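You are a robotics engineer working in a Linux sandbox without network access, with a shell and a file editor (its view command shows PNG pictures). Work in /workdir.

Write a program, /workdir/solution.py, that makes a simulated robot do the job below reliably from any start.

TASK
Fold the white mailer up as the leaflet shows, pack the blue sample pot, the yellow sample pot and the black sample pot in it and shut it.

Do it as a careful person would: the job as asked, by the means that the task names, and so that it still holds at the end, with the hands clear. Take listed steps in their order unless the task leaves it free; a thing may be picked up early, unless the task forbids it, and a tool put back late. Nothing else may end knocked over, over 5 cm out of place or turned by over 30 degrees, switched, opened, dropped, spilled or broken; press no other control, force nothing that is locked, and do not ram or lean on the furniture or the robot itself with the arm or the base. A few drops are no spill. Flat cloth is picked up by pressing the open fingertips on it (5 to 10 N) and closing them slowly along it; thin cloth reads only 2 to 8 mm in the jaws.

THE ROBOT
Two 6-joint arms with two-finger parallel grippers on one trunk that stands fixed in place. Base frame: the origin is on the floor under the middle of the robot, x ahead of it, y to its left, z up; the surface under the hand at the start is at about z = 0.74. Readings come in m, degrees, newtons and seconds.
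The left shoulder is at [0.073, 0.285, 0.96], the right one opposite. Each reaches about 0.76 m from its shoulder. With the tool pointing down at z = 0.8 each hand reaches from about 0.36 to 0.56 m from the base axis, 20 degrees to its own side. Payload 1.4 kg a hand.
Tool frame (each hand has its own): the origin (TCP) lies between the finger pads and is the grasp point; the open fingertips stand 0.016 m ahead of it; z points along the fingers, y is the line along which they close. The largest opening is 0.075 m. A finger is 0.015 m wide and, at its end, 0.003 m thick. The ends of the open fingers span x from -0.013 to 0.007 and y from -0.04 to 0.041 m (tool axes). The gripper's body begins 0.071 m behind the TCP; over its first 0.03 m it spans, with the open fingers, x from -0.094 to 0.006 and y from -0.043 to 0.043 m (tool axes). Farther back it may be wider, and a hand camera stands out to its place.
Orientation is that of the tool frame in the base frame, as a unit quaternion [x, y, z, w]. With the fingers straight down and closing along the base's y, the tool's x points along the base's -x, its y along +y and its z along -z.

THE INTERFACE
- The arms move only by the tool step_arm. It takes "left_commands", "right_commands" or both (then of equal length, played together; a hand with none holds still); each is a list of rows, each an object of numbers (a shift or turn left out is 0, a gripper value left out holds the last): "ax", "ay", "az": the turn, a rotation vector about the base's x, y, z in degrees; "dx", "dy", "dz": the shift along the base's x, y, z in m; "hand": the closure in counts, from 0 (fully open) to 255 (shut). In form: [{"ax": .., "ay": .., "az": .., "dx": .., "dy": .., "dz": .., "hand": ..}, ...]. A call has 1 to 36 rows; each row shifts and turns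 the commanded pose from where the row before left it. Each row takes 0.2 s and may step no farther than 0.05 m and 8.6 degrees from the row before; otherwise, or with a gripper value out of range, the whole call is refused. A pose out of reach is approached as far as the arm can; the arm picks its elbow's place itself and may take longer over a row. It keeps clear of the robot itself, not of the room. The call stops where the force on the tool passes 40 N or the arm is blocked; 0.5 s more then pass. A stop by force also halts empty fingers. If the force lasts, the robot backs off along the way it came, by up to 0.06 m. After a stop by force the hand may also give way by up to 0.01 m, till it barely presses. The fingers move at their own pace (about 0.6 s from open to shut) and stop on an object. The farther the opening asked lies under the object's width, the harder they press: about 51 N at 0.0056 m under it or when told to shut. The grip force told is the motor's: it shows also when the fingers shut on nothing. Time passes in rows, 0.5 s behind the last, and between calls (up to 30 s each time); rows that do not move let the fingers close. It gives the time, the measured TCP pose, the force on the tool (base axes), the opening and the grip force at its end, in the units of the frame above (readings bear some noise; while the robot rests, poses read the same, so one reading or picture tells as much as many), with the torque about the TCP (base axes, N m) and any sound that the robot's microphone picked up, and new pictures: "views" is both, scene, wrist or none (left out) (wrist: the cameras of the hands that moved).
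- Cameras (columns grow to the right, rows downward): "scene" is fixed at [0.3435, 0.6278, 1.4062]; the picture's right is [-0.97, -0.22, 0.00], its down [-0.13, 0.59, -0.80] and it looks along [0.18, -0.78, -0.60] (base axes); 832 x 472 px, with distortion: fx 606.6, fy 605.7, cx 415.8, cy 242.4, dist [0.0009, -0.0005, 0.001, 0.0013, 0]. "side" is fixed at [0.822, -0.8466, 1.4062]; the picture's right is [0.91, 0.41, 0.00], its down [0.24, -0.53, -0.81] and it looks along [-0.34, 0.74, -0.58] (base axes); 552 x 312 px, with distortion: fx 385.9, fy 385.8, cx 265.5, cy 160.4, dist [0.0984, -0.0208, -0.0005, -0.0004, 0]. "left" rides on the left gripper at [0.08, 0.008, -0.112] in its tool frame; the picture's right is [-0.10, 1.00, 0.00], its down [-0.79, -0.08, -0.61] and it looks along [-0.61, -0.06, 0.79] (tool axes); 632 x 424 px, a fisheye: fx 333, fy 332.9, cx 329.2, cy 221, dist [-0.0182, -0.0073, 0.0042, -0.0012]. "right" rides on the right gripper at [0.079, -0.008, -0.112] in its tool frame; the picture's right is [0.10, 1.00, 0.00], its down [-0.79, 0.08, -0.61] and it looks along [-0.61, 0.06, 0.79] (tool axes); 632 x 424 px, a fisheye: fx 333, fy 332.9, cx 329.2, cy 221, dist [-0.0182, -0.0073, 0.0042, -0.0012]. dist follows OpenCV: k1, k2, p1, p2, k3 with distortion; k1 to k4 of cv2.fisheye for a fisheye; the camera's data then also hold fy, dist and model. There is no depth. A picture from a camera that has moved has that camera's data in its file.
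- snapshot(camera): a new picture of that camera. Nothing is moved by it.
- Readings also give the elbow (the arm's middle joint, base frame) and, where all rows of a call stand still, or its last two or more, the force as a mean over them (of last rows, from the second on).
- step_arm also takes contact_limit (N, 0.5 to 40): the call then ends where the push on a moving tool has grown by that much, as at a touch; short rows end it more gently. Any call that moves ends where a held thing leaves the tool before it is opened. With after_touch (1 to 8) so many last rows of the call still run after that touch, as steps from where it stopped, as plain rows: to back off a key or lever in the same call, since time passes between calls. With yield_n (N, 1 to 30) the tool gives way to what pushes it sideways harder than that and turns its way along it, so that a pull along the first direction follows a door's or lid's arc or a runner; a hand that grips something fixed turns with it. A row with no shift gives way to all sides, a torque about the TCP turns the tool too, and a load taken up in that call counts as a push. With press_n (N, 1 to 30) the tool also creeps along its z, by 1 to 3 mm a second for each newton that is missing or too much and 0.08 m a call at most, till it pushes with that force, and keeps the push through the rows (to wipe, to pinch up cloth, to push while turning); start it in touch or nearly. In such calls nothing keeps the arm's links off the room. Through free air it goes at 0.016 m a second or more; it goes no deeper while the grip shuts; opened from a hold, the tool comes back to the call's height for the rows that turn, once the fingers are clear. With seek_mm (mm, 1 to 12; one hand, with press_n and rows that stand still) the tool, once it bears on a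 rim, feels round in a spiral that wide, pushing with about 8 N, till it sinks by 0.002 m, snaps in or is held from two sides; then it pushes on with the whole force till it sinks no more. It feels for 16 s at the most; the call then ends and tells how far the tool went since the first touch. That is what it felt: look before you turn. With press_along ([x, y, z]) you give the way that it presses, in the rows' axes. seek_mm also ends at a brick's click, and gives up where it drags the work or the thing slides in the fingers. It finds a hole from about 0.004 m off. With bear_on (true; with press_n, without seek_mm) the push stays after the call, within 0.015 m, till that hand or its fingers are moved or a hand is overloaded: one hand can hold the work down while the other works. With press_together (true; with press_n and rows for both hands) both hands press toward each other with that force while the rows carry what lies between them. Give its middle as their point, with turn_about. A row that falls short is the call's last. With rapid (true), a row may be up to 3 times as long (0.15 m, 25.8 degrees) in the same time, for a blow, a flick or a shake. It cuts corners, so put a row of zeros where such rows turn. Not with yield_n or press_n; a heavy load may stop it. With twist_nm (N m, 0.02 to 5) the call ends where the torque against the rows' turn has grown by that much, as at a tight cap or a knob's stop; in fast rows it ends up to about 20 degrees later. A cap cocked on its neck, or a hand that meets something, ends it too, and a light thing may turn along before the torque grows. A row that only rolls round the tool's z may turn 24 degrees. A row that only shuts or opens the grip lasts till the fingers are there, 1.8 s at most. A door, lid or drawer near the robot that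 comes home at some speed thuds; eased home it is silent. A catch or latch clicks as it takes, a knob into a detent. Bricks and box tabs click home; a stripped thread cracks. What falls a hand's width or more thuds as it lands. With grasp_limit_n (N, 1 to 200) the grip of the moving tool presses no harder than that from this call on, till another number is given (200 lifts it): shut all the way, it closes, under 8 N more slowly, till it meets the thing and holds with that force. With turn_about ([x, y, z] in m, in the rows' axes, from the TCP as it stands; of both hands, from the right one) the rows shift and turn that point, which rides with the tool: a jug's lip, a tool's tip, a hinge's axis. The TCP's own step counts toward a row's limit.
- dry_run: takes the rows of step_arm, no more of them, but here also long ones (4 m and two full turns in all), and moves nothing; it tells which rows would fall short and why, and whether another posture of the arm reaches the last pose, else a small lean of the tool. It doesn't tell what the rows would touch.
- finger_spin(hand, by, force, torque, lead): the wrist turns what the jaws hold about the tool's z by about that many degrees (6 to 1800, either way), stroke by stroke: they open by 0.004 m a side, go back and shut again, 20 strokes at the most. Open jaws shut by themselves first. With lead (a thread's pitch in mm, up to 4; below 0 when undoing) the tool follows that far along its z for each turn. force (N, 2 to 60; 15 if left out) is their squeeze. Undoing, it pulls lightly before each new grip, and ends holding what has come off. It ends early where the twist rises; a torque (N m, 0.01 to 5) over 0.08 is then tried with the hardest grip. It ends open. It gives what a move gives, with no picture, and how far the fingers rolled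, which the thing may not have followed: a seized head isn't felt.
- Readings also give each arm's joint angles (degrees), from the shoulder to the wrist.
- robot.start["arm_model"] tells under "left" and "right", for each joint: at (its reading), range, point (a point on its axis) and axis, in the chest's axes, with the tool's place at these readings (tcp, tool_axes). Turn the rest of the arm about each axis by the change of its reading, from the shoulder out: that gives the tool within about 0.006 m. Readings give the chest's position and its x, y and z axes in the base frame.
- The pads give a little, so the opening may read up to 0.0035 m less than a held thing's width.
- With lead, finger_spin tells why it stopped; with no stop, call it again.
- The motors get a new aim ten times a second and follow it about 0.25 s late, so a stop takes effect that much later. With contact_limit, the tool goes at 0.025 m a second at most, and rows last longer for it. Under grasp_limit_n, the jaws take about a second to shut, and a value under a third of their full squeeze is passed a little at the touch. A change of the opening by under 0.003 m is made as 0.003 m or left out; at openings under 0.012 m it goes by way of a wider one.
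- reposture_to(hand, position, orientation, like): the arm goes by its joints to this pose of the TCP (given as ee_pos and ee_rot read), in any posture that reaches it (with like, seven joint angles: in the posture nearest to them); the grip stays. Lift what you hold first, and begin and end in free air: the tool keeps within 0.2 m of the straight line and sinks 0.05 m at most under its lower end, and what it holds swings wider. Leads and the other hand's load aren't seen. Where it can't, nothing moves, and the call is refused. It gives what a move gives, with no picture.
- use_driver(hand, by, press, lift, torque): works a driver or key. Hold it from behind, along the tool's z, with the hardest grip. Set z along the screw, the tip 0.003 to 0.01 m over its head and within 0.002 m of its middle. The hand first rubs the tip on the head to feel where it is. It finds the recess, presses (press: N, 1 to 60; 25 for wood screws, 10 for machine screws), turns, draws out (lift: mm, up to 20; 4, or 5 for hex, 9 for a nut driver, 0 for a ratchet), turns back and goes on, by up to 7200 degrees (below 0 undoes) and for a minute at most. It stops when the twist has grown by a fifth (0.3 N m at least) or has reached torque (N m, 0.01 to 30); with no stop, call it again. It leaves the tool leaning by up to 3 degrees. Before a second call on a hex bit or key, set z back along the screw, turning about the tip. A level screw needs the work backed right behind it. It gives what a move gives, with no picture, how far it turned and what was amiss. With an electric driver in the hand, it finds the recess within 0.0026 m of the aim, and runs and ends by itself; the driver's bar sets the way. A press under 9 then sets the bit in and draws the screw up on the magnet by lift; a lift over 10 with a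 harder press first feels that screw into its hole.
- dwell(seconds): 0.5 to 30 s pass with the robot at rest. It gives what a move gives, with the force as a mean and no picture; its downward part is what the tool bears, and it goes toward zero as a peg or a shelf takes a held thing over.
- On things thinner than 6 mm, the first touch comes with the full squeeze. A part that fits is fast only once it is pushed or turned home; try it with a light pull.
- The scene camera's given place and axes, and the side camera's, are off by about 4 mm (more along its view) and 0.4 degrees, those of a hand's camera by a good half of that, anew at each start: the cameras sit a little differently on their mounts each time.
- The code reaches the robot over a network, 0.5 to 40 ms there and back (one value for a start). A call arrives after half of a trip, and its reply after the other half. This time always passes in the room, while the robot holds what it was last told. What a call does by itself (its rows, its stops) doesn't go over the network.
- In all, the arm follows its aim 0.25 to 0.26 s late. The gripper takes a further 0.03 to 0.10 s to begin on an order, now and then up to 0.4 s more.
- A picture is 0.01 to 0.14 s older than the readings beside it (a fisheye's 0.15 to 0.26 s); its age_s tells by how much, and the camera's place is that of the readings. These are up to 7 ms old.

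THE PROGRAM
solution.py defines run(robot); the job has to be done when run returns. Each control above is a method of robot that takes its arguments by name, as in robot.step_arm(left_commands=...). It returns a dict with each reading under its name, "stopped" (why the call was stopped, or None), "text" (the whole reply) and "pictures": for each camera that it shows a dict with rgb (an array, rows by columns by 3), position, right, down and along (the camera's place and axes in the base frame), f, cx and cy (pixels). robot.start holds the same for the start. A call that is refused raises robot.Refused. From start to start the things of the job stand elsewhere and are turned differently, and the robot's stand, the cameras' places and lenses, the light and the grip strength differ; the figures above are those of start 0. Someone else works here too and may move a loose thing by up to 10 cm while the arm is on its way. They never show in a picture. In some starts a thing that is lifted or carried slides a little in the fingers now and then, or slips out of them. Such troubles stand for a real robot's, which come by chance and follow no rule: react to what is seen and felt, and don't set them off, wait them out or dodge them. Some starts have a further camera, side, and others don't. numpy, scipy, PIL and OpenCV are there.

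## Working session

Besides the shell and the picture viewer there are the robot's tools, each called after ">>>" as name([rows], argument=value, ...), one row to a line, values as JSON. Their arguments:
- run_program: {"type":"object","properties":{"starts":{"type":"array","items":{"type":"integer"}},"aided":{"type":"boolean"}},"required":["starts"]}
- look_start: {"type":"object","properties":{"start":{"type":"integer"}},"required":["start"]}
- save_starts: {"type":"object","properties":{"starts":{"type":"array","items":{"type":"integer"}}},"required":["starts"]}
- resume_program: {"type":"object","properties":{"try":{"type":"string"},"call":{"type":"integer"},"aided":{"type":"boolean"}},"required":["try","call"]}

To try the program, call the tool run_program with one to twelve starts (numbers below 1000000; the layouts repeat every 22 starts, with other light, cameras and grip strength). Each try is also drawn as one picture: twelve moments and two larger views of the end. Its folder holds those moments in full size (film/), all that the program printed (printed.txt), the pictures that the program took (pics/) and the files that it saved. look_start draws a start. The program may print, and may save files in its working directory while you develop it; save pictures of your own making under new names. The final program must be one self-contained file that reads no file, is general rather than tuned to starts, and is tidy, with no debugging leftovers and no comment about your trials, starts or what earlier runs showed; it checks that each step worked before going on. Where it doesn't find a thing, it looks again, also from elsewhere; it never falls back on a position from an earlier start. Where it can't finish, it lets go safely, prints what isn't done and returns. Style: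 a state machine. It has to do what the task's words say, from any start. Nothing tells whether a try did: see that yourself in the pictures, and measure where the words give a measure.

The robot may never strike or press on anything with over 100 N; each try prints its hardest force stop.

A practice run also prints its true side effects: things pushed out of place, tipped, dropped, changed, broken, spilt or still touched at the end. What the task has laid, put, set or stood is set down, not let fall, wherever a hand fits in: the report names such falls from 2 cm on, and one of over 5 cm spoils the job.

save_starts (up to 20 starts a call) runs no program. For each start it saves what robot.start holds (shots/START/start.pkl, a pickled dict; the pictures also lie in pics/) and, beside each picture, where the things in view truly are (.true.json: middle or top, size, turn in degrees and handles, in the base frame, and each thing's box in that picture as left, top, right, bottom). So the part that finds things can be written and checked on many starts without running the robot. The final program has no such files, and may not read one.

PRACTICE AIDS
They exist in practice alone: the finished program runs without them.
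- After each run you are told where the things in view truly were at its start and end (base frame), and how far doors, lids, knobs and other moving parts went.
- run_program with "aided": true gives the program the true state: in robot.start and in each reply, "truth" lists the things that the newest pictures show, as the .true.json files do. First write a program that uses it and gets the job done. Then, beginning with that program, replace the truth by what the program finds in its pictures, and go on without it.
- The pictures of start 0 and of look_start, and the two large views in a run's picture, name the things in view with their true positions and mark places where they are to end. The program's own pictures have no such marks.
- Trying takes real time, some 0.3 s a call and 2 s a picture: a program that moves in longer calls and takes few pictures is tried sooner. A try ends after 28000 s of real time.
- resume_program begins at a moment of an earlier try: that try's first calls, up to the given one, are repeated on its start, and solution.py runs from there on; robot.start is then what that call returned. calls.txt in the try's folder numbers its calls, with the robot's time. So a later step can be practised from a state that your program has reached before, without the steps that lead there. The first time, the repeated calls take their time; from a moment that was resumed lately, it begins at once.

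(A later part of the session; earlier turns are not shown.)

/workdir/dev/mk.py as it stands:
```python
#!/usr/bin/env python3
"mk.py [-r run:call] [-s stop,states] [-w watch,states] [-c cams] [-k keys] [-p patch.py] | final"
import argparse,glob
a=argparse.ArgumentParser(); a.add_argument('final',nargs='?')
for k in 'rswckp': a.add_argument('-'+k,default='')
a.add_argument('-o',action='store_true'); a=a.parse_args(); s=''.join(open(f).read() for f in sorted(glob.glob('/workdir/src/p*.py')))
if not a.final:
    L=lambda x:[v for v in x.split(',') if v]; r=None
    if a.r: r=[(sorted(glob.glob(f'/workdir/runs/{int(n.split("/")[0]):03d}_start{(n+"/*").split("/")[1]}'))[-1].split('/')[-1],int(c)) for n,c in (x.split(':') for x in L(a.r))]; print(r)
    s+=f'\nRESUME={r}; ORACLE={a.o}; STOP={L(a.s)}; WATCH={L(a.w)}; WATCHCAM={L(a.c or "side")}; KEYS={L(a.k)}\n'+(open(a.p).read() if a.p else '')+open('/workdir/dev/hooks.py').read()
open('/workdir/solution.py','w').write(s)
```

View /workdir/dev/m1.png

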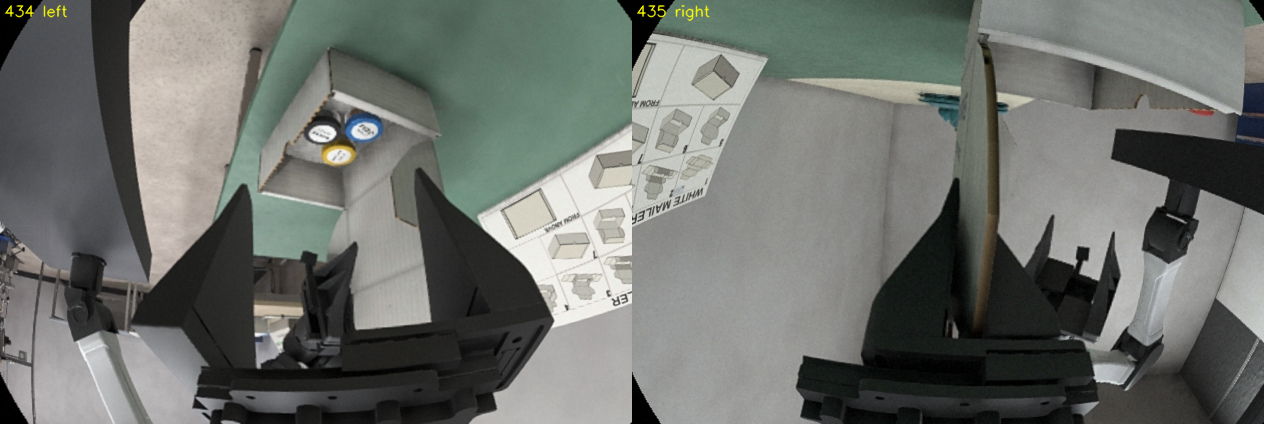

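```bash
cd /workdir; for s in 21 15 16; do echo "=== $s"; grep '== tuck_in' -A70 runs/086_start$s/log.txt | cut -c1-170; done
```

```text
=== 21
#438 t=776 real=1107 == tuck_in right
   #439 l(-85 334 159) o(5 15 -0.4) e(-0 -1 -1) F(-4 -1 -3) w74.5
   #440 r(130 -0 126) o(110 70 1.1) e(-3 -2 -0) F(-10 -2 -0) w4.7
   #441 r(79 -16 94) o(112 66 -58.7) e(-2 -2 -2) F(1 -1 5) w4.7
   #442 l(-66 -15 149) o(-0 9 0.3) e(-0 0 -2) F(4 -4 1) w0.0
   #443 l(-74 -14 135) o(-0 14 -0.1) e(-0 -2 12) F(2 -2 4) w0.0 r(6 -58 93) o(95 65 -59.1) e(-3 -1 -4) F(3 -1 -0) w4.7
   #444 l(-57 -14 88) o(0 40 0.2) e(-14 -1 -0) F(-3 -2 1) w0.0 r(5 -60 91) o(97 64 -59.9) e(16 -12 3) F(1 -1 -0) w4.7
   #445 l(-45 -18 89) o(0 50 -0.9) e(-19 -2 -7) F(-5 -1 1) w0.0 r(8 -59 93) o(96 64 -59.3) e(23 -13 7) F(4 -0 1) w4.7
   #446 l(-44 -18 88) o(-0 50 -0.7) e(-21 -2 -8) F(-6 0 1) w0.0 r(8 -59 93) o(96 64 -59.3) e(23 -13 7) F(4 -0 -0) w4.7
   #447 l(-46 -15 67) o(0 50 -0.4) e(-19 3 -10) F(-4 1 0) w0.0 r(4 -61 83) o(97 62 -70.1) e(24 -15 10) F(6 -1 1) w4.7
   #448 l(-76 -15 79) o(-0 49 0.2) e(-0 0 -2) F(2 -3 -1) w0.0 r(3 -60 83) o(97 62 -71.5) e(-0 -3 -2) F(1 0 1) w4.7
#448 t=797 real=1144 == shut_lid right
   #449 l(-30 3 98) o(0 14 0.4) e(2 1 3) F(-6 5 -0) w0.0
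      true [ 1.5  1.4 -0.9] 0 l 70 tf 103 lW 103 rW 172
   #451 r(-21 -147 90) o(93 51 -70.9) e(-3 0 -6) F(-0 0 -5) w36.7
      true [-0.1 -1.4 -2.5] 0 l 70 tf 103 lW 103 rW 103
   #453 l(-39 4 59) o(-0 14 0.9) e(11 -10 17) F(1 1 5) w0.0
      true [-1.  -1.2 -2.5] 0 l 91 tf 88 lW 103 rW 103
   #456 l(-36 2 132) o(-0 14 0.1) e(1 2 -4) F(0 0 -3) w0.0
      true [-1.  -1.2 -2.5] 0 l 91 tf 88 lW 103 rW 103
#457 t=815 real=1173 == check right
   #459 l(-57 158 190) o(-70 28 0.0) e(0 -2 0) F(1 -1 0) w74.9 r(-113 -132 185) o(50 27 -0.4) e(-3 -3 -4) F(-2 -1 -0) w74.5
  #461 look (444 47 8) moved(1 -0 -2) sup 0.77 err[-2.3 -0.9 -0.7] l 83/91 lwt 90/80 liw 89/100 rwt 92/80 riw 91/99
   #462 l(-68 325 161) o(-9 15 -0.2) e(-2 -1 1) F(-3 -1 -2) w74.9 r(-177 -386 156) o(-7 14 -0.1) e(-4 0 -4) F(-5 2 -2) w74.5
#462 t=827 real=1183 == shut_lid right
   #463 l(-33 -1 93) o(0 15 -0.4) e(2 -0 5) F(2 -1 1) w0.0
      true [-2.3 -0.9 -0.7] 0 l 91 tf 88 lW 103 rW 103
   #465 l(-45 7 59) o(-0 13 1.5) e(6 -6 17) F(-0 2 7) w0.0
      true [-2.3 -0.9 -0.8] 0 l 91 tf 88 lW 103 rW 103
   #468 l(-38 1 133) o(-0 14 0.3) e(-1 1 -3) F(-3 4 -2) w0.0
      true [-2.3 -0.9 -0.8] 0 l 91 tf 88 lW 103 rW 103
#469 t=843 real=1202 == check right
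   #471 l(-61 157 190) o(-68 28 0.2) e(2 -2 1) F(-1 0 -0) w74.9 r(-111 -134 184) o(52 27 -0.2) e(-4 -2 -6) F(-3 -3 -2) w74.5
  #473 look (443 48 9) moved(-0 1 0) sup 0.76 err[-1.8 -1.5 -0.8] l 83/91 lwt 91/80 liw 89/100 rwt 97/80 riw 92/99
   #474 l(-67 324 160) o(-9 15 -0.4) e(-2 -1 -0) F(-2 -1 -2) w74.9 r(-174 -385 155) o(-8 14 -0.1) e(-2 0 -5) F(-5 1 -2) w74.5
#474 t=854 real=1214 == shut_lid right
   #475 l(-33 1 91) o(-0 15 -0.4) e(1 1 3) F(1 -2 2) w0.0
      true [-1.8 -1.5 -0.9] 0 l 91 tf 88 lW 103 rW 103
   #477 l(-44 8 59) o(-0 13 1.6) e(6 -5 17) F(1 -1 6) w0.0
      true [-1.8 -1.5 -0.9] 0 l 91 tf 88 lW 103 rW 103
   #480 l(-37 1 133) o(-0 14 0.1) e(-0 1 -3) F(3 -4 0) w0.0
      true [-1.8 -1.5 -0.9] 0 l 91 tf 88 lW 103 rW 103
#481 t=870 real=1233 == check right
   #483 l(-61 158 190) o(-69 28 0.5) e(1 -0 -0) F(0 -0 -0) w74.5 r(-111 -132 185) o(52 27 -0.3) e(-4 -1 -5) F(3 0 1) w74.5
  #485 look (443 53 9) moved(1 5 0) sup 0.75 err[-2.4 -6.9 -1.1] l 84/91 lwt 90/80 liw 89/100 rwt 99/80 riw 90/99
  MISFIT pose[-2.4 -6.9 -1.1]
   #486 l(-63 319 161) o(-9 15 -0.6) e(1 -1 1) F(-5 -1 -2) w74.5 r(-178 -390 155) o(-8 14 0.2) e(-3 1 -4) F(1 1 -0) w74.5
#486 t=882 real=1246 == shut_lid right
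   #487 l(-34 2 90) o(-0 15 -0.2) e(1 2 4) F(0 -0 1) w0.0
      true [-2.4 -6.9 -1.2] 0 l 91 tf 88 lW 103 rW 103
   #489 l(-43 8 59) o(-0 13 1.6) e(7 -5 17) F(1 -1 7) w0.0
      true [-2.4 -6.9 -1.2] 0 l 91 tf 88 lW 103 rW 103
   #492 l(-36 3 133) o(-0 14 0.4) e(0 3 -3) F(-4 4 -3) w0.0
      true [-2.4 -6.9 -1.2] 0 l 91 tf 88 lW 103 rW 103
#493 t=898 real=1264 == check right
   #495 l(-60 159 191) o(-69 28 0.1) e(2 0 1) F(4 -2 2) w74.5 r(-113 -134 187) o(51 26 -0.0) e(-6 -2 -3) F(0 0 -0) w74.5
  #497 look (443 49 9) moved(-1 -4 -0) sup 0.74 err[-1.6 -2.5 -0.9] l 84/91 lwt 89/80 liw 89/100 rwt 100/80 riw 88/99
   #498 l(-65 324 160) o(-9 15 -0.1) e(-1 -0 0) F(-3 -1 -2) w74.5 r(-177 -388 155) o(-8 14 -0.1) e(-3 -1 -4) F(2 1 1) w74.5
#498 t=910 real=1276 == shut_lid right
   #499 l(-35 0 93) o(-0 15 -0.3) e(0 1 6) F(1 -1 1) w0.0
      true [-1.6 -2.5 -1. ] 0 l 91 tf 88 lW 103 rW 103
   #501 l(-44 8 59) o(-0 13 1.7) e(7 -5 17) F(1 -1 6) w0.0
      true [-1.6 -2.5 -1. ] 0 l 91 tf 88 lW 103 rW 103
   #504 l(-37 1 132) o(-0 14 0.1) e(-0 1 -3) F(-1 2 -2) w0.0
      true [-1.6 -2.5 -1. ] 0 l 91 tf 88 lW 103 rW 103
#505 t=925 real=1295 == check right
   #507 l(-61 158 191) o(-69 28 -0.1) e(1 -0 1) F(0 -1 -1) w74.9 r(-113 -137 186) o(51 26 -0.3) e(-6 -4 -3) F(-1 0 0) w74.5
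  #509 look (443 47 9) moved(1 -1 -0) sup 0.76 err[-2.1 -1.1 -0.8] l 83/91 lwt 90/80 liw 89/100 rwt 102/80 riw 86/99
   #510 l(-67 328 161) o(-9 15 0.0) e(-2 2 1) F(1 1 -2) w74.9 r(-178 -386 155) o(-8 14 0.0) e(-5 0 -5) F(-1 2 -1) w74.5
#510 t=937 real=1306 == shut_lid right
   #511 l(-34 -1 93) o(-0 15 -0.5) e(1 -0 5) F(2 -1 2) w0.0
=== 15
#452 t=789 real=1099 == tuck_in right
   #453 l(-35 345 162) o(-2 15 -0.5) e(0 -5 2) F(-2 -1 -1) w75.0
   #454 r(139 -9 127) o(102 70 0.1) e(-5 -3 1) F(-8 -1 1) w5.1
   #455 r(88 -16 99) o(103 70 -58.5) e(-4 -1 2) F(-0 -1 2) w5.4
   #456 l(-65 -17 153) o(-0 10 -0.5) e(1 -2 2) F(1 -1 0) w0.0
   #457 l(-73 -18 135) o(-0 14 -0.5) e(1 -5 12) F(1 -2 4) w0.0 r(3 -60 93) o(91 69 -57.5) e(-5 -1 -4) F(1 -1 -0) w5.7
   #458 l(-65 -17 93) o(-1 39 0.3) e(-17 -3 2) F(-4 -1 5) w0.0 r(2 -61 91) o(92 68 -58.2) e(13 -12 3) F(2 -1 0) w6.0
   #459 l(-42 -18 91) o(-0 50 0.1) e(-17 -1 -4) F(-5 4 3) w0.0 r(5 -60 95) o(92 69 -58.8) e(20 -13 9) F(3 -1 0) w5.1
   #460 l(-42 -16 91) o(0 51 0.4) e(-14 1 -5) F(-3 1 2) w0.0 r(5 -60 95) o(92 69 -58.8) e(20 -13 9) F(4 -1 0) w5.1
   #461 l(-47 -16 73) o(1 52 0.0) e(-12 3 -4) F(-5 4 3) w0.0 r(-1 -59 86) o(92 69 -69.9) e(19 -13 11) F(4 -2 4) w5.1
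   #462 l(-75 -17 81) o(-0 50 0.3) e(1 -2 -0) F(1 1 -3) w0.0 r(-1 -59 85) o(91 69 -70.7) e(-4 -1 0) F(-0 -1 1) w4.2
#462 t=808 real=1131 == shut_lid right
   #463 l(-29 0 104) o(0 15 0.1) e(3 -2 9) F(2 -0 3) w0.0
      true [ 21.4  -1.3 -14.4] 0 l 70 tf 103 lW 103 rW 172
   #465 r(-21 -150 92) o(90 54 -70.2) e(-4 -0 -5) F(1 1 -5) w36.0
      true [ 20.   -3.1 -14.5] 0 l 70 tf 103 lW 103 rW 103
   #467 l(-39 3 63) o(-0 14 0.9) e(10 -10 21) F(-2 4 7) w0.0
      true [ 20.   -3.1 -14.5] 0 l 89 tf 90 lW 103 rW 103
   #470 l(-36 -0 133) o(-0 14 0.5) e(1 -0 -2) F(-1 -0 -0) w0.0
      true [ 20.   -3.1 -14.5] 0 l 89 tf 90 lW 103 rW 103
#471 t=826 real=1159 == check right
   #473 l(-53 157 191) o(-72 28 0.2) e(2 -4 2) F(1 -1 -0) w75.0 r(-117 -130 186) o(49 27 -0.4) e(-4 -2 -3) F(-2 -0 -1) w75.0
  #475 look (457 51 -3) moved(21 -2 -15) sup 0.93 err[-0.5 -0.9  0.1] l 89/89 lwt 98/81 liw 90/98 rwt 98/81 riw 84/98
   #476 l(-144 296 162) o(2 15 -0.4) e(0 -4 2) F(-1 0 -1) w75.0 r(-109 -420 155) o(4 14 -0.6) e(-4 -3 -4) F(1 -0 1) w75.0
DONE
#476 t=838 real=1170 end
=== 16
#396 t=722 real=1097 == tuck_in right
   #397 l(-40 348 161) o(-1 14 -0.2) e(-2 -2 1) F(-3 -2 0) w74.8
   #398 r(139 -0 125) o(103 69 1.8) e(-5 -1 -0) F(-7 -1 -0) w5.4
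   #399 r(89 -9 97) o(104 68 -58.0) e(-4 2 1) F(1 0 3) w5.7
   #400 l(-66 -16 153) o(0 9 -0.2) e(-0 -1 2) F(2 -0 1) w0.0
   #401 l(-74 -16 135) o(-0 13 -0.2) e(-1 -3 12) F(1 -1 5) w0.0 r(4 -53 91) o(93 67 -57.0) e(-5 2 -5) F(-0 -1 0) w6.2
   #402 l(-63 -16 92) o(-0 39 0.1) e(-16 -2 2) F(-3 -2 4) w0.0 r(3 -54 90) o(93 67 -57.8) e(14 -9 3) F(4 -2 -1) w6.2
   #403 l(-45 -16 89) o(0 49 -0.0) e(-19 1 -7) F(-4 1 2) w0.0 r(6 -54 93) o(93 67 -58.4) e(21 -10 8) F(4 -1 1) w5.4
   #404 l(-44 -16 89) o(0 49 -0.1) e(-19 1 -7) F(-3 -4 0) w0.0 r(6 -54 93) o(93 67 -58.4) e(21 -10 8) F(5 -0 0) w5.4
   #405 l(-44 -12 70) o(1 50 0.3) e(-14 6 -8) F(-3 1 1) w0.0 r(1 -55 85) o(92 69 -69.0) e(20 -12 11) F(4 -2 3) w5.4
   #406 l(-74 -15 83) o(-0 49 -0.1) e(1 -0 1) F(-0 -1 0) w0.0 r(2 -54 85) o(93 67 -70.4) e(-2 1 0) F(-1 -0 1) w5.4
#406 t=742 real=1133 == shut_lid right
   #407 l(-29 1 106) o(0 14 -0.3) e(3 -2 10) F(1 -2 4) w0.0
      true [ 14.2  -0.1 -12.9] 0 l 69 tf 103 lW 103 rW 172
   #409 r(-20 -145 90) o(92 53 -69.3) e(-3 3 -7) F(2 -2 2) w36.5
      true [ 13.6  -3.1 -14.1] 0 l 70 tf 103 lW 103 rW 103
   #411 l(-39 2 63) o(0 14 0.6) e(10 -11 21) F(0 0 7) w0.0
      true [ 13.6  -3.1 -14.1] 0 l 90 tf 90 lW 103 rW 103
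   #414 l(-38 1 134) o(0 14 0.3) e(-1 0 -2) F(0 0 -2) w0.0
      true [ 13.6  -3.1 -14.1] 0 l 91 tf 88 lW 103 rW 103
#415 t=760 real=1162 == check right
   #417 l(-52 161 190) o(-71 27 0.0) e(2 -0 0) F(1 -0 -1) w75.1 r(-116 -126 186) o(49 27 -0.0) e(-3 1 -4) F(-2 -1 -0) w75.1
  #419 look (454 51 -2) moved(15 -4 -14) sup 0.81 err[-1.5  0.1 -0.4] l 91/91 lwt 94/80 liw 94/99 row 102/90 rwt 87/79 riw 89/100
  MISFIT row 102/90 
   #420 l(-137 300 159) o(2 14 -0.4) e(-1 -2 -1) F(-0 -1 2) w75.1 r(-108 -413 155) o(3 15 0.2) e(-1 2 -5) F(-0 0 -1) w75.1
DONE
#420 t=772 real=1172 end
```

```bash
cd /workdir; cat src/p1_geometry.py
```

```text
"""Folds a flat mailer, packs three sample pots in it and shuts it.

Lengths are in mm, angles in degrees and forces in N. The mailer's frame lies in the middle of
its base, with x toward the lid, y to the left and z up from the table.
"""
import re
from collections import Counter, namedtuple

import cv2
import numpy as np
from scipy.linalg import block_diag
from scipy.ndimage import gaussian_filter, map_coordinates
from scipy.spatial.transform import Rotation

HANDS = ('left', 'right')
SIDE = {'left': 1, 'right': -1}
OTHER = {'left': 'right', 'right': 'left'}
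POTS = ('blue', 'yellow', 'black')
TABLE = 740.0
TIP = np.array([-1.5, 0.0, 17.0])  # the fingertips, in the tool's frame
OPEN = 75.0
POT_HEIGHT = 24.0


class Stuck(Exception):
    """The job can't go on."""


# ---------------------------------------------------------------- geometry

def rot(vector):
    """The matrix of a rotation vector in radians."""
    return cv2.Rodrigues(np.asarray(vector, float))[0]


def rotvec(matrix):
    return Rotation.from_matrix(matrix).as_rotvec()


def rx(angle):
    return rot([np.radians(angle), 0, 0])


def ry(angle):
    return rot([0, np.radians(angle), 0])


def rz(angle):
    return rot([0, 0, np.radians(angle)])


def polar(angle, radius=1.0):
    return radius * np.array([np.cos(np.radians(angle)), np.sin(np.radians(angle))])


def wrap(angle):
    return (angle + 180) % 360 - 180


def unit(vectors):
    return vectors / (np.linalg.norm(vectors, axis=-1, keepdims=True) + 1e-12)


def tool(heading, pitch=0, roll=0):
    """Fingers down, then swung toward the heading by pitch and to the left of it by roll."""
    return rz(heading) @ rx(roll) @ ry(-pitch) @ np.diag([-1.0, 1.0, -1.0])


class Frame:
    """A place p and axes R; frame @ other composes frames or maps points."""

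    def __init__(self, p=(0, 0, 0), R=np.eye(3)):
        self.p = np.array(p, float)
        self.R = R

    def __matmul__(self, other):
        if isinstance(other, Frame):
            return Frame(self @ other.p, self.R @ other.R)
        return np.asarray(other, float) @ self.R.T + self.p

    def inv(self):
        return Frame(-self.R.T @ self.p, self.R.T)

    @property
    def yaw(self):
        return np.degrees(np.arctan2(-self.R[0, 1], self.R[1, 1]))

    def nudged(self, twist, pivot=None):
        """Shifted by twist[:3] and turned by twist[3:] (radians) about the pivot."""
        pivot = self.p if pivot is None else pivot
        turn = rot(twist[3:])
        return Frame(pivot + twist[:3] + turn @ (self.p - pivot), turn @ self.R)

    def twist_to(self, other):
        return np.r_[other.p - self.p, rotvec(other.R @ self.R.T)]

    def toward(self, other, share, pivot=(0, 0, 0)):
        """Part of the way to another frame, with the local point pivot going straight."""
        start = self @ pivot
        twist = np.r_[other @ pivot - start, rotvec(other.R @ self.R.T)]
        return self.nudged(share * twist, start)


def on_table(x, y, yaw):
    return Frame((x, y, TABLE), rz(yaw))


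WORLD = on_table(0, 0, 0)


# ---------------------------------------------------------------- the mailer

Panel = namedtuple('Panel', 'parent pivot axis outline normals')
# Along outlines: how wide the card's cut side looks, and whether the face is turned from the light.
Edges = namedtuple('Edges', 'points normals tangents cuts shaded panels')
CARD = 3.0


def make_panels():
    """The flat blank: each panel with its hinge and its counter-clockwise outline."""
    panels = {}

    def add(name, parent, pivot, axis, outline):
        outline = cv2.convexHull(np.array(outline, np.float32))[:, 0].astype(float)
        normals = unit(np.roll(outline, -1, 0) - outline) @ [[0, -1], [1, 0]]
        panels[name] = Panel(parent, np.r_[pivot, CARD / 2], np.r_[axis, 0.0], outline, normals)

    def mirrored(points, sx, sy):
        return [(sx * x, sy * y) for x, y in points]

    def rectangle(x0, x1, y0, y1):
        return [(x0, y0), (x1, y0), (x1, y1), (x0, y1)]

    tuck = [(244, 76.7), (280, 76.7), (289, 75), (296, 70), (300, 63), (300.7, 56)]
    ear = [(64.8, 90), (122.6, 90), (120.4, 122), (107.7, 146), (68.5, 146), (64.8, 142)]
    wing = [(127, 82), (237.5, 82), (218.7, 134.6), (178, 134.6), (150, 117), (140, 108),
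            (134, 100), (129, 90)]
    inner = [(-59.2, 163.1), (59.2, 163.1), (56.3, 223), (-56.3, 223)]
    add('base', None, (0, 0), (0, 0), rectangle(-61.5, 61.5, -93.2, 93.2))
    add('front wall', 'base', (-61.5, 0), (0, 1), rectangle(-124.3, -61.5, -90, 90))
    add('back wall', 'base', (61.5, 0), (0, -1), rectangle(61.5, 124.5, -90, 90))
    add('lid', 'back wall', (124.5, 0), (0, -1), rectangle(124.5, 244, -82, 82))
    add('tuck flap', 'lid', (244, 0), (0, -1), tuck + mirrored(tuck, 1, -1))
    for side, m in SIDE.items():
        add(side + ' front ear', 'front wall', (0, 90 * m), (m, 0), mirrored(ear, -1, m))
        add(side + ' back ear', 'back wall', (0, 90 * m), (m, 0), mirrored(ear, 1, m))
        add(side + ' wing', 'lid', (0, 82 * m), (m, 0), mirrored(wing, 1, m))
        add(side + ' outer wall', 'base', (0, 93.2 * m), (m, 0),
            rectangle(-63, 63, 93.2 * m, 156.2 * m))
        add(side + ' wall top', side + ' outer wall', (0, 156.2 * m), (m, 0),
            rectangle(-59.2, 59.2, 156.2 * m, 163.1 * m))
        add(side + ' inner wall', side + ' wall top', (0, 163.1 * m), (m, 0),
            mirrored(inner, 1, m))
    return panels


PANELS = make_panels()
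HINGES = list(PANELS)[1:]
OUTLINE = np.vstack([np.c_[p.outline, np.zeros(len(p.outline))] for p in PANELS.values()])


def within(panel, points, margin=0.0):
    """Which points of the flat blank lie on the panel, grown by the margin."""
    reach = (panel.outline * panel.normals).sum(1) + margin
    return (points[..., :2] @ panel.normals.T <= reach).all(-1)


def chain(name):
    """The hinges between a panel and the base."""
    return [] if name == 'base' else [name] + chain(PANELS[name].parent)


def outline_samples(name, spacing=5.0):
    """Points round a panel, their outward normals, and the panel across each (or '')."""
    panel = PANELS[name]
    points, normals = [], []
    for a, b, normal in zip(panel.outline, np.roll(panel.outline, -1, 0), panel.normals):
        count = int(np.linalg.norm(b - a) / spacing)
        for i in range(count):
            points.append(np.r_[a + (b - a) * (i + 0.5) / count, CARD / 2])
            normals.append(np.r_[normal, 0])
    points, normals = np.array(points), np.array(normals)
    across = np.full(len(points), '', object)
    for other in PANELS:
        if other != name:
            across[within(PANELS[other], points + 0.5 * normals)] = other
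    return points, normals, across


SAMPLES = {name: outline_samples(name) for name in PANELS}
CARRIES = np.array([[hinge in chain(name) for hinge in HINGES] for name in PANELS])


class Mailer:
    """Where the mailer's base lies and how far each hinge is folded."""

    def __init__(self, pose, angles=None):
        self.pose = pose
        self.angles = dict.fromkeys(HINGES, 0.0) | (angles or {})

    def changed(self, pose=None, angles=None):
        return Mailer(pose or self.pose, self.angles | (angles or {}))

    def frames(self):
        """For each panel, the map from the flat blank to the room."""
        frames = {'base': self.pose}
        for name in HINGES:
            panel = PANELS[name]
            turn = rot(panel.axis * np.radians(self.angles[name]))
            frames[name] = frames[panel.parent] @ Frame(panel.pivot - turn @ panel.pivot, turn)
        return frames

    def hides(self, points, eye):
        """Which points the card hides from the eye."""
        hidden = np.zeros(len(points), bool)
        distance = np.linalg.norm(points - eye, axis=1)
        for name, frame in self.frames().items():
            inverse = frame.inv()
            a, b = inverse @ points, inverse @ eye
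            share = (CARD / 2 - a[:, 2]) / (b[2] - a[:, 2] + 1e-9)
            crosses = (share * distance > 4) & (share < 1) & (abs(a[:, 2] - CARD / 2) > 1.6)
            hidden |= crosses & within(PANELS[name], a + share[:, None] * (b - a), 1.5)
        return hidden

    def edges(self, eye, below='base'):
        """The outlines that an eye sees, of a panel and those that hang on it."""
        frames = self.frames()
        facing = {name: unit(eye - frame @ SAMPLES[name][0].mean(0)) @ frame.R[:, 2]
                  for name, frame in frames.items()}
        parts = []
        for number, (name, frame) in enumerate(frames.items()):
            covered = name.endswith('ear') and self.angles[name.split()[0] + ' inner wall'] > 60
            if covered or below not in chain(name) + ['base']:
                continue
            points, normals, across = SAMPLES[name]
            rim = np.isin(across, [other for other in PANELS if facing[other] * facing[name] < 0])
            keep = ((across == '') | rim) & (abs(facing[name]) > 0.12)
            face = np.sign(facing[name]) * frame.R[:, 2]
            normals = normals @ frame.R.T
            tangents = np.cross(frame.R[:, 2], normals)
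            out = unit(np.cross(tangents, eye - frame @ points))
            out *= np.sign((out * normals).sum(1))[:, None]
            points = frame @ points + np.where(rim[:, None], out, face) * CARD / 2
            cuts = ~rim * np.maximum(-CARD * out @ face, 0)
            flags = np.tile([face[2] < 0.8, number], (len(points), 1))
            parts.append(np.c_[points, out, tangents, cuts, flags][keep])
        parts = np.vstack(parts)
        parts = parts[~self.hides(parts[:, :3], eye)]
        return Edges(*np.split(parts[:, :9], 3, 1), parts[:, 9], *parts[:, 10:].T.astype(int))
```

```bash
cd /workdir; cat src/p2_vision.py
```

```text
# ---------------------------------------------------------------- vision

class Picture:
    """A white-balanced picture, with its camera's pose and how uncertain that is."""

    def __init__(self, data, pose, pivot, spread, obstacles):
        self.lens = data
        self.pose = self.believed = pose
        self.pivot, self.spread, self.obstacles = pivot, spread, obstacles
        rgb = gaussian_filter(data['rgb'].astype(np.float32), (0.7, 0.7, 0))
        low = rgb.min(-1)
        self.rgb = rgb / rgb[low >= np.percentile(low, 93)].mean(0)
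        low, high = self.rgb.min(-1), self.rgb.max(-1)
        self.white = np.maximum(low - 0.5 * (high - low), 0)
        self.green = (self.rgb[..., 1] - self.rgb[..., 0]) / (high + 0.1)
        self.blind = np.zeros(low.shape, np.uint8)
        if data['model'] == 'fisheye':
            self.blind = self.gripper_mask(high)

    @staticmethod
    def gripper_mask(brightness):
        """The dark things that reach the picture's border: the own fingers and the lens's rim."""
        dark = cv2.morphologyEx(np.uint8(brightness < 0.33), cv2.MORPH_OPEN, np.ones((5, 5)))
        labels = cv2.connectedComponents(dark)[1]
        border = np.unique(np.r_[labels[-1], labels[0, [0, -1]]])
        return cv2.dilate(np.uint8(np.isin(labels, border[border > 0])), np.ones((7, 7)))

    def project(self, points):
        x, y, z = np.moveaxis(self.pose.inv() @ points, -1, 0)
        lens, d = self.lens, self.lens['dist']
        if lens['model'] == 'fisheye':
            radius = np.hypot(x, y) + 1e-9
            angle = np.minimum(np.arctan2(radius, z), 1.5)
            scale = angle * np.polyval([d[3], d[2], d[1], d[0], 1], angle ** 2) / radius
            u, v = x * scale, y * scale
        else:
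            x, y = x / np.maximum(z, 1), y / np.maximum(z, 1)
            r2 = np.minimum(x * x + y * y, 2)
            scale = np.polyval([d[4], d[1], d[0], 1], r2)
            u = x * scale + 2 * d[2] * x * y + d[3] * (r2 + 2 * x * x)
            v = y * scale + 2 * d[3] * x * y + d[2] * (r2 + 2 * y * y)
        return np.stack([lens['f'] * u + lens['cx'], lens['fy'] * v + lens['cy']], -1)

    def read(self, layer, pixels):
        """A layer's values at the pixels; NaN where the camera is blind."""
        where = [pixels[..., 1], pixels[..., 0]]
        values = map_coordinates(layer, where, order=1, cval=np.nan)
        return np.where(map_coordinates(self.blind, where, order=0, cval=1), np.nan, values)

    def unblocked(self, points):
        """Which points no arm hides."""
        rays = points - self.pose.p
        length, rays = np.linalg.norm(rays, axis=-1), unit(rays)
        clear = np.ones(length.shape, bool)
        for centre, radius in self.obstacles:
            centre = centre - self.pose.p
            along = rays @ centre
            clear &= (along < 0) | (along > length) | (centre @ centre - along ** 2 > radius ** 2)
        return clear

    def profiles(self, mailer, below, reach):
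        """Across each edge in view, how sharply the card ends at offsets of up to reach."""
        edges = mailer.edges(self.pose.p, below)
        pixels = self.project(edges.points)
        keep = self.unblocked(edges.points) & np.isfinite(self.read(self.white, pixels))
        edges, pixels = Edges(*(values[keep] for values in edges)), pixels[keep]
        slopes = self.project(edges.points[:, None] + np.eye(3)) - pixels[:, None]
        across = unit(np.einsum('nij,ni->nj', slopes, edges.tangents)) @ [[0, -1], [1, 0]]
        gains = np.einsum('nij,nj->ni', slopes, across)
        sign = np.sign((gains * edges.normals).sum(1))[:, None]
        across, gains = across * sign, gains * sign
        scale = np.linalg.norm(gains, axis=1)
        limit = np.clip(reach * scale, 1.5, 60)[:, None]
        count = int(2 * limit.max(initial=2)) + 3
        offsets = np.arange(-count, count + 1) / 2
        line = pixels[:, None] + offsets[:, None] * across[:, None]
        far_side = line + (across * (edges.cuts * scale)[:, None])[:, None]
        white, beyond, green = (self.read(layer, where) for layer, where in (
            (self.white, line), (self.white, far_side), (self.green, far_side)))

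        def fall(values):
            return (values[:, :-4] - values[:, 4:]) / (0.3 + values[:, :-4] + values[:, 4:])

        shaded = edges.shaded[:, None]
        drop = np.fmax(fall(white) * (shaded | (white[:, :-4] > 0.25)),
                       shaded * np.fmax(-0.8 * fall(beyond), green[:, 4:] - green[:, :-4]))
        offsets = offsets[2:-2]
        drop = np.nan_to_num(drop) * (1 - 0.3 * np.minimum(abs(offsets) / limit, 1) ** 2)
        drop[abs(offsets) > limit + 0.5] = 0
        return edges.points, edges.panels, gains, offsets, drop

    def measure(self, mailer, reach):
        """Edge points, their panels, pixels per mm of shift, and the offsets found (or NaN)."""
        points, panels, gains, offsets, drop = self.profiles(mailer, 'base', reach)
        best = np.clip(drop.argmax(1), 1, len(offsets) - 2)
        a, b, c = (drop[np.arange(len(best)), best + k] for k in (-1, 0, 1))
        found = offsets[best] + 0.25 * np.clip((a - c) / np.minimum(a - 2 * b + c, -1e-6), -1, 1)
        found[(b < 0.05) | (a <= 0) | (c <= 0)] = np.nan
        return points, panels, gains, found

    def evidence(self, mailer, below='base', reach=1.5):
        """For each edge point in view, from 0 to 1, how well the picture bears it out."""
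        drop = self.profiles(mailer, below, reach)[-1]
        return np.clip((drop.max(1) - 0.02) / 0.08, 0, 1)


def support(pictures, mailer, below='base'):
    """The share of the edges in view that the pictures bear out, and their number."""
    evidence = np.concatenate([picture.evidence(mailer, below) for picture in pictures])
    return evidence.sum() / (len(evidence) + 1), len(evidence)


def refine(pictures, mailer, loose, slack, reaches):
    """Fits the mailer's pose, its hinges and the cameras' poses to the edges in the pictures.

    loose is how far the pose may be off (shifts, then turns in radians), slack the same for the
    hinges, in degrees. Gives the mailer, each camera's correction and that one's covariance.
    """
    hinge_spread = np.radians([slack.get(name, 1.0) for name in HINGES])
    prior = np.linalg.inv(block_diag(np.diag(np.r_[loose, hinge_spread] ** 2),
                                     *[picture.spread for picture in pictures]))
    first = 6 + len(HINGES)
    total = np.zeros(len(prior))
    for picture in pictures:
        picture.pose = picture.believed
    for reach in reaches:
        frames = mailer.frames()
        pivots = np.array([frames[name] @ PANELS[name].pivot for name in HINGES])
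        axes = np.array([frames[name].R @ PANELS[name].axis for name in HINGES])
        blocks = []
        for k, picture in enumerate(pictures):
            points, panels, gains, found = picture.measure(mailer, reach)
            rows = np.zeros((len(points), len(prior)))
            rows[:, :6] = np.c_[gains, np.cross(points - mailer.pose.p, gains)]
            swing = np.cross(axes, points[:, None] - pivots)
            rows[:, 6:first] = np.einsum('nhi,ni->nh', swing, gains) * CARRIES[panels]
            rows[:, first + 6 * k:][:, :6] = -np.c_[gains, np.cross(points - picture.pivot, gains)]
            noise = np.hypot(0.4, 0.4 * np.linalg.norm(gains, axis=1))
            blocks.append((np.c_[rows, found] / noise[:, None])[np.isfinite(found)])
        rows, found = np.vstack(blocks)[:, :-1], np.vstack(blocks)[:, -1]
        step = np.zeros(len(prior))
        for width in np.geomspace(reach * 2, max(reach / 4, 1), 6):
            weights = 1 / (1 + ((found - rows @ step) / width) ** 2) / (8 * max(reach / 3, 1) ** 2)
            information = prior + rows.T @ (weights[:, None] * rows)
            step = np.linalg.solve(information, rows.T @ (weights * found) - prior @ total)
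        total += step
        angles = {name: mailer.angles[name] + np.degrees(change)
                  for name, change in zip(HINGES, step[6:first])}
        mailer = Mailer(mailer.pose.nudged(step[:6]), angles)
        for picture, twist in zip(pictures, step[first:].reshape(-1, 6)):
            picture.pose = picture.pose.nudged(twist, picture.pivot)
    covariance = np.linalg.inv(information)
    return mailer, total[first:].reshape(-1, 6), [
        covariance[k:k + 6, k:k + 6] for k in range(first, len(prior), 6)]


def scan(pictures, mailer, hinge, low, high):
    """The mailer with that hinge at the angle, from low to high, that fits the pictures best."""
    def score(candidate):
        return sum((picture.evidence(candidate, hinge) - 0.45).sum() for picture in pictures)

    return max((mailer.changed(angles={hinge: angle}) for angle in np.arange(low, high + 1, 3.0)),
               key=score)


def search(pictures, mailer, shift, turn, pitch):
    """The mailer moved to the best place on a grid of shifts and turns about its present one."""
    steps = np.arange(-(shift // pitch), shift // pitch + 1) * pitch
    shifts = np.array([(x, y, 0) for x in steps for y in steps])
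    count = int(np.ceil(turn / (0.35 * pitch)))
    poses = [mailer.pose @ Frame(R=rz(angle)) for angle in np.linspace(-turn, turn, 2 * count + 1)]
    scores = np.zeros((len(poses), len(shifts)))
    for picture in pictures:
        for k, pose in enumerate(poses):
            points, normals = (a[::3] for a in mailer.changed(pose).edges(picture.pose.p)[:2])
            inside, outside = (
                picture.read(picture.white, picture.project(shifts[:, None] + points + away))
                for away in (-0.6 * pitch * normals, 0.6 * pitch * normals))
            contrast = (inside - outside) / (0.3 + inside + outside)
            scores[k] += np.nansum(np.clip(contrast, -0.15, 0.15) - 0.03, 1)
    k, j = np.unravel_index(scores.argmax(), scores.shape)
    return mailer.changed(Frame(poses[k].p + shifts[j], poses[k].R))


def grid(x0, x1, y0, y1, pitch, height=0.0):
    x, y = np.meshgrid(np.arange(x0, x1, pitch), np.arange(y0, y1, pitch), indexing='ij')
    return np.dstack([x, y, np.full(x.shape, TABLE + height)])


def from_above(picture, points):
    """The colours at a grid of points, as red, green and blue layers; NaN where not in view."""
    pixels = picture.project(points)
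    clear = picture.unblocked(points)
    return [np.where(clear, picture.read(picture.rgb[..., k], pixels), np.nan) for k in range(3)]


def ring_mean(layer, inner, outer, pitch):
    steps = np.arange(-(outer // pitch), outer // pitch + 1) * pitch
    radius = np.hypot(*np.meshgrid(steps, steps))
    kernel = np.float32((radius >= inner) & (radius <= outer))
    return cv2.filter2D(np.nan_to_num(layer).astype(np.float32), -1, kernel / kernel.sum())


def pot_scores(picture, points, pitch, colour):
    """How much each point looks like the middle of that pot's cap: a label in a coloured ring."""
    red, green, blue = from_above(picture, points)
    high = np.maximum(np.maximum(red, green), blue)
    low = np.minimum(np.minimum(red, green), blue)
    tint = {'blue': 5 * (np.minimum(blue - red - 0.3 * high, blue - green - 0.05 * high)) / high,
            'yellow': 5 * (np.minimum(green - blue - 0.2 * high, red - green + 0.05)) / high,
            'black': np.minimum(6 * (0.42 - high), 25 * (0.07 - green + red))}[colour]
    tint = np.clip(tint, 0, 1)
    label = np.clip(4 * (low - 0.5 * (high - low) - 0.3), 0, 1)
    ring = ring_mean(tint, 16.5, 21, pitch) - ring_mean(tint, 32, 40, pitch)
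    middle = ring_mean(label, 0, 15, pitch) - ring_mean(label, 16.5, 21, pitch)
    steep = np.clip((unit(picture.pose.p - points)[..., 2] - 0.35) / 0.25, 0, 1)
    return steep * np.maximum(ring, 0) * (0.35 + 0.65 * np.maximum(middle, 0))


def find_pot(pictures, colour, points, pitch, allowed=True):
    """The likeliest place of a pot among a grid of points, and its score from 0 to 1."""
    scores = np.array([pot_scores(picture, points, pitch, colour) for picture in pictures])
    scores = scores * allowed
    total = gaussian_filter(scores ** 2, (0, 6 / pitch, 6 / pitch)).sum(0)
    near = np.linalg.norm(points - points.reshape(-1, 3)[total.argmax()], axis=-1) < 15
    best = max(scores * near, key=np.max)
    weights = np.maximum(best - 0.8 * best.max(), 0)[..., None] + 1e-12
    return (points * weights).sum((0, 1))[:2] / weights.sum(), best.max()


class Table:
    """The table top's extent, and where on it something else stands."""
    PITCH = 5.0
    POINTS = grid(100, 950, -700, 700, PITCH)

    def __init__(self, pictures, mailer, known):
        bare = np.zeros(self.POINTS.shape[:2], bool)
        for picture in pictures:
            red, green, blue = from_above(picture, self.POINTS)
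            bare |= (green > 1.15 * red) & (green > 1.04 * blue) & (green > 0.15)
        bare = cv2.morphologyEx(np.uint8(bare), cv2.MORPH_OPEN, np.ones((3, 3)))
        if not bare.any():
            raise Stuck('the table was not found')
        extent = np.zeros_like(bare)
        flat = mailer.pose.inv() @ self.POINTS
        loose = np.any([within(panel, flat, 20) for panel in PANELS.values()], 0)
        for place in known:
            loose |= np.linalg.norm(self.POINTS[..., :2] - place, axis=-1) < 50
        labels = cv2.connectedComponents(np.uint8(bare | loose))[1]
        top = bare & (labels == np.bincount(labels[bare > 0]).argmax())
        cv2.fillConvexPoly(extent, cv2.convexHull(cv2.findNonZero(top)), 1)
        free = cv2.morphologyEx(np.uint8(top | loose), cv2.MORPH_CLOSE, np.ones((7, 7)))
        self.inside = cv2.distanceTransform(extent, cv2.DIST_L2, 5) * self.PITCH
        self.room = cv2.distanceTransform(free & extent, cv2.DIST_L2, 5) * self.PITCH
        x, y = self.POINTS[..., 0], self.POINTS[..., 1]
        behind = np.uint8((free == 0) & (x > 550))
        self.far = x[(behind > 0) & (abs(y) < 300)].min(initial=950)
        self.inside *= 1 - cv2.morphologyEx(behind, cv2.MORPH_OPEN, np.ones((17, 17)))

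    def value(self, layer, points):
        cells = (np.asarray(points)[..., :2] - self.POINTS[0, 0, :2]) / self.PITCH
        return map_coordinates(layer, np.moveaxis(cells, -1, 0), order=1)
```

```bash
cd /workdir; python3 dev/mk.py -r 86/1:400,86/17:441,86/18:401 -s tuck_in -w fold_wings -c scene -k l,lW,rW
```

```text
[('086_start1', 400), ('086_start17', 441), ('086_start18', 401)]
```

>>> resume_program(try="086_start1", call=400, aided=true)

```text
start 1: the program ran to its end; ended at 774 s after 64 calls; force stops 0; side effects: sample box lid is still touched; sample box right dust is still touched; picture: runs/087_start1/film.png
truly, at the start (base frame, m): white mailer middle [0.452, 0.123, 0.741], turned -71.0 degrees; blue sample pot middle [0.558, 0.372, 0.752], turned -11.0 degrees; white mailer inside top [0.456, 0.125, 0.743], turned -71.0 degrees; yellow sample pot middle [0.564, -0.135, 0.752], turned 113.0 degrees; black sample pot middle [0.472, -0.194, 0.752], turned -176.0 degrees; white mailer left front ear middle [0.326, 0.203, 0.741], turned to -0.0 degrees (shut 90.0, open 0.0); white mailer left wall top middle [0.399, 0.274, 0.741], turned to 0.0 degrees (shut 90.0, open 0.0); white mailer left outer wall middle [0.41, 0.241, 0.741], turned to 0.0 degrees (shut 90.0, open 0.0); white mailer left inner wall middle [0.387, 0.306, 0.741], turned to 0.0 degrees (shut 90.0, open 0.0); white mailer front wall middle [0.365, 0.092, 0.741], turned to 0.0 degrees (shut 90.0, open 0.0); white mailer left back ear middle [0.499, 0.264, 0.741], turned to 0.0 degrees (shut 90.0, open 0.0); white mailer back wall middle [0.54, 0.154, 0.741], turned to -0.0 degrees (shut 90.0, open 0.0); white mailer right front ear middle [0.405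, -0.018, 0.741], turned to -0.0 degrees (shut 90.0, open 0.0); white mailer left lid wing middle [0.592, 0.284, 0.741], turned to 0.0 degrees (shut 90.0, open 0.0); white mailer right outer wall middle [0.494, 0.005, 0.741], turned to 0.0 degrees (shut 90.0, open 0.0); white mailer lid middle [0.626, 0.185, 0.741], turned to -0.0 degrees (shut 90.0, open 0.0)
truly, at the end (base frame, m): white mailer middle [0.392, 0.015, 0.741], turned -97.0 degrees; blue sample pot middle [0.416, 0.038, 0.755], turned -23.0 degrees; white mailer inside top [0.396, 0.015, 0.743], turned -97.0 degrees; yellow sample pot middle [0.407, -0.017, 0.755], turned 87.0 degrees; black sample pot middle [0.371, 0.016, 0.755], turned 165.0 degrees; white mailer right lid wing middle [0.441, -0.05, 0.865], turned to 172.0 degrees (shut 90.0, open 0.0); white mailer lid middle [0.451, 0.008, 0.864], turned to 2.0 degrees (shut 90.0, open 0.0); white mailer right wall top middle [0.381, -0.074, 0.805], turned to 80.8 degrees (shut 90.0, open 0.0); white mailer right back ear middle [0.415, -0.078, 0.772], turned to 89.6 degrees (shut 90.0, open 0.0); white mailer tuck flap middle [0.448, 0.008, 0.952], turned to 0.1 degrees (shut 90.0, open 0.0); white mailer right inner wall middle [0.382, -0.071, 0.775], turned to 98.5 degrees (shut 90.0, open 0.0); white mailer right outer wall middle [0.381, -0.078, 0.773], turned to 89.6 degrees (shut 90.0, open 0.0); white mailer back wall middle [0.453, 0.008, 0.773], turned to 90.0 degrees (shut 90.0, open 0.0); white mailer right front ear middle [0.347, -0.07, 0.772], turned to 89.5 degrees (shut 90.0, open 0.0); white mailer left lid wing middle [0.437, 0.087, 0.865], turned to 103.5 degrees (shut 90.0, open 0.0); white mailer front wall middle [0.33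, 0.022, 0.773], turned to 89.6 degrees (shut 90.0, open 0.0)
truly, parts that move: white mailer left front ear turns from 90 (shut) to 0 (open) degrees: -0 at the start, -27.8 to 150.2 on the way, 89.5 at the end; white mailer left wall top turns from 90 (shut) to 0 (open) degrees: 0 at the start, 0 to 98.2 on the way, 82.1 at the end; white mailer left outer wall turns from 90 (shut) to 0 (open) degrees: 0 at the start, -0.3 to 90.4 on the way, 89.6 at the end; white mailer left inner wall turns from 90 (shut) to 0 (open) degrees: 0 at the start, 0 to 110.5 on the way, 97.2 at the end; white mailer front wall turns from 90 (shut) to 0 (open) degrees: 0 at the start, 0 to 148.3 on the way, 89.6 at the end; white mailer left back ear turns from 90 (shut) to 0 (open) degrees: 0 at the start, 0 to 153.4 on the way, 89.5 at the end; white mailer back wall turns from 90 (shut) to 0 (open) degrees: -0 at the start, -0.2 to 90.3 on the way, 90 at the end; white mailer right front ear turns from 90 (shut) to 0 (open) degrees: -0 at the start, -27.8 to 150.9 on the way, 89.5 at the end
#464 t=774 real=172 == tuck_in right #464 t=774 real=172 end
```

```bash
cd /workdir; cut -c1-130 runs/087_start1/log.txt
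```

```text
resume ('086_start1', 400) 0.1
#400 t=0 real=0 == fold_wings right
   #401 l(-95 142 189) o(-56 28 -0.2) e(-0 1 -1) F(-2 1 -0) w74.8 r(-80 -152 186) o(64 27 -0.4) e(-5 1 -4) F(2 1 0) w75.0
  #403 look (392 9 -4) moved(0 -0 -0) sup 0.84 err[0.2 0.4 0.4] fw 90/0 bw 92/0 l -4/0 lbe 90/0 lW -0/1 lwt 97/82 liw 81/97 rW 1/1
   #404 l(-85 346 160) o(4 15 -0.3) e(1 -0 -0) F(-1 -1 -0) w74.8 r(-44 -371 156) o(5 14 0.3) e(-7 1 -4) F(-4 1 -1) w75.0
      true [0.2 0.4 0.4] 0 l 0? lW 1 rW 1
   #406 r(56 -65 128) o(90 70 1.3) e(-5 -1 -3) F(-1 -1 0) w30.0
      true [0.2 0.4 0.4] 0 l -1 lW 1 rW 1
   #408 r(57 -64 129) o(90 70 1.1) e(-4 -1 -3) F(1 0 0) w2.2
      true [-2.8  0.2  0.5] 0 l -1 lW 1 rW 1
   #410 r(56 -64 129) o(91 70 -0.5) e(-1 0 1) F(0 -0 -0) w2.2
      true [-2.8  0.2  0.7] 0 l 0 lW 1 rW 0
   #412 l(59 116 126) o(-89 66 -0.8) e(1 1 -4) F(5 2 -1) w27.9
      true [-2.8  0.2  0.7] 0 l 0 lW 1 rW 0
   #414 l(58 115 127) o(-89 66 -0.5) e(0 1 -3) F(1 2 -0) w2.1
      true [-2.9  1.2  0.4] 0 l -0 lW 1 rW -1
   #416 l(26 73 128) o(18 65 0.4) e(-1 1 -2) F(-4 4 0) w2.5
      true [-1.8  0.3 -0.3] 0 l -1 lW 108 rW -2
   #418 l(-14 132 156) o(-33 66 -0.4) e(3 0 -1) F(2 -1 -2) w24.1
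      true [-0.8  0.3 -0.5] 0 l -0 lW 54 rW -2
   #420 l(64 121 128) o(-90 72 -0.9) e(1 2 -4) F(7 4 -1) w64.1
      true [-0.8  0.3 -0.4] 0 l -0 lW 54 rW -2
   #422 l(54 66 129) o(-89 72 -0.6) e(-1 7 -6) F(6 5 -2) w44.1
      true [-0.8  0.3 -0.3] 0 l -0 lW 121 rW -2
   #424 l(53 54 128) o(-89 71 -2.1) e(-2 7 -4) F(-1 2 1) w14.6
      true [-1.7 -0.7  0.5] 0 l -0 lW 158 rW -1
   #426 l(57 51 128) o(-89 71 -1.9) e(-2 6 -4) F(-2 2 0) w6.2
      true [-1.7 -0.7  0.5] 0 l -0 lW 172 rW -1
   #428 l(57 51 128) o(-89 71 -1.8) e(-2 6 -4) F(-1 4 0) w6.2
      true [-1.7 -0.7  0.5] 0 l -0 lW 172 rW -1
   #430 l(56 50 128) o(-89 71 -1.2) e(-1 -1 1) F(6 4 0) w5.9
      true [-2.7 -1.8  0.5] 0 l -0 lW 172 rW -0
   #432 r(47 -150 143) o(91 53 1.0) e(-8 2 -7) F(-0 1 -2) w26.3
      true [-3.5 -3.9  2.5] 0 l -2 lW 172 rW 1
   #434 r(52 -117 132) o(89 64 -0.2) e(-6 -1 2) F(4 -2 1) w29.3
      true [-3.4 -4.9  2.6] 0 l -2 lW 172 rW 1
   #436 r(56 -119 130) o(89 64 -0.1) e(-3 -2 -1) F(3 -1 0) w2.5
      true [-3.4 -4.9  1.6] 0 l -1 lW 172 rW 4
   #438 r(25 -70 132) o(-17 64 -0.1) e(-4 4 1) F(1 -3 -1) w2.5
      true [-3.4 -4.9  2.5] 0 l -1 lW 172 rW 108
   #440 r(-20 -135 154) o(34 64 -0.4) e(-5 -1 -3) F(3 3 -1) w24.5
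      true [-2.4 -4.8  3.2] 0 l -1 lW 172 rW 54
   #442 r(56 -121 128) o(90 70 0.4) e(-5 1 -4) F(5 -2 -0) w64.5
      true [-2.4 -4.8  3.2] 0 l -1 lW 172 rW 54
   #444 r(46 -66 129) o(90 70 -0.7) e(-8 -4 -7) F(-2 -2 -0) w44.5
      true [-2.4 -4.8  3.3] 0 l -1 lW 172 rW 115
   #446 r(58 -60 129) o(88 70 -1.1) e(4 -10 -3) F(2 -4 -2) w12.3
      true [-1.8  0.3  2.5] 0 l -2 lW 172 rW 154
   #448 r(61 -59 128) o(88 69 -0.2) e(3 -11 -4) F(-6 -6 3) w5.7
      true [-1.8  0.3  2.5] 0 l -1 lW 172 rW 172
   #450 r(60 -59 128) o(88 69 0.1) e(2 -10 -3) F(1 -4 3) w4.8
      true [0.  2.4 1.3] 0 l -0 lW 172 rW 172
   #452 r(57 -59 128) o(88 69 -0.5) e(-3 -1 -0) F(4 -2 2) w4.3
      true [-1.1  3.3  0.2] 0 l 0 lW 172 rW 172
   #454 r(57 -62 127) o(90 70 -1.9) e(-1 -0 -2) F(1 0 1) w14.4
      true [-1.7 -1.7  2.5] 0 l -1 lW 172 rW 149
   #456 r(55 -63 128) o(90 70 -1.4) e(-3 -2 -2) F(1 -2 2) w4.1
      true [-0.7 -0.7  0.2] 0 l 1 lW 172 rW 172
   #458 r(54 -64 128) o(90 70 -2.0) e(-1 -1 1) F(3 -1 1) w3.9
      true [-1.7 -0.7 -0.6] 0 l 1 lW 172 rW 172
   #460 l(53 147 143) o(-91 55 -0.2) e(-2 -1 -5) F(-4 -1 -1) w26.0
      true [ 1.1  1.5 -2.5] 0 l 2 lW 104 rW 172
   #462 l(-91 141 190) o(-56 28 0.2) e(4 -0 -0) F(1 1 1) w75.0
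  #464 look (392 8 -6) moved(3 2 -3) sup 0.78 err[0.6 1.8 0.1] lwt 97/82 liw 83/97 rwt 90/81 riw 85/98
#464 t=774 real=172 == tuck_in right
#464 t=774 real=172 end
```

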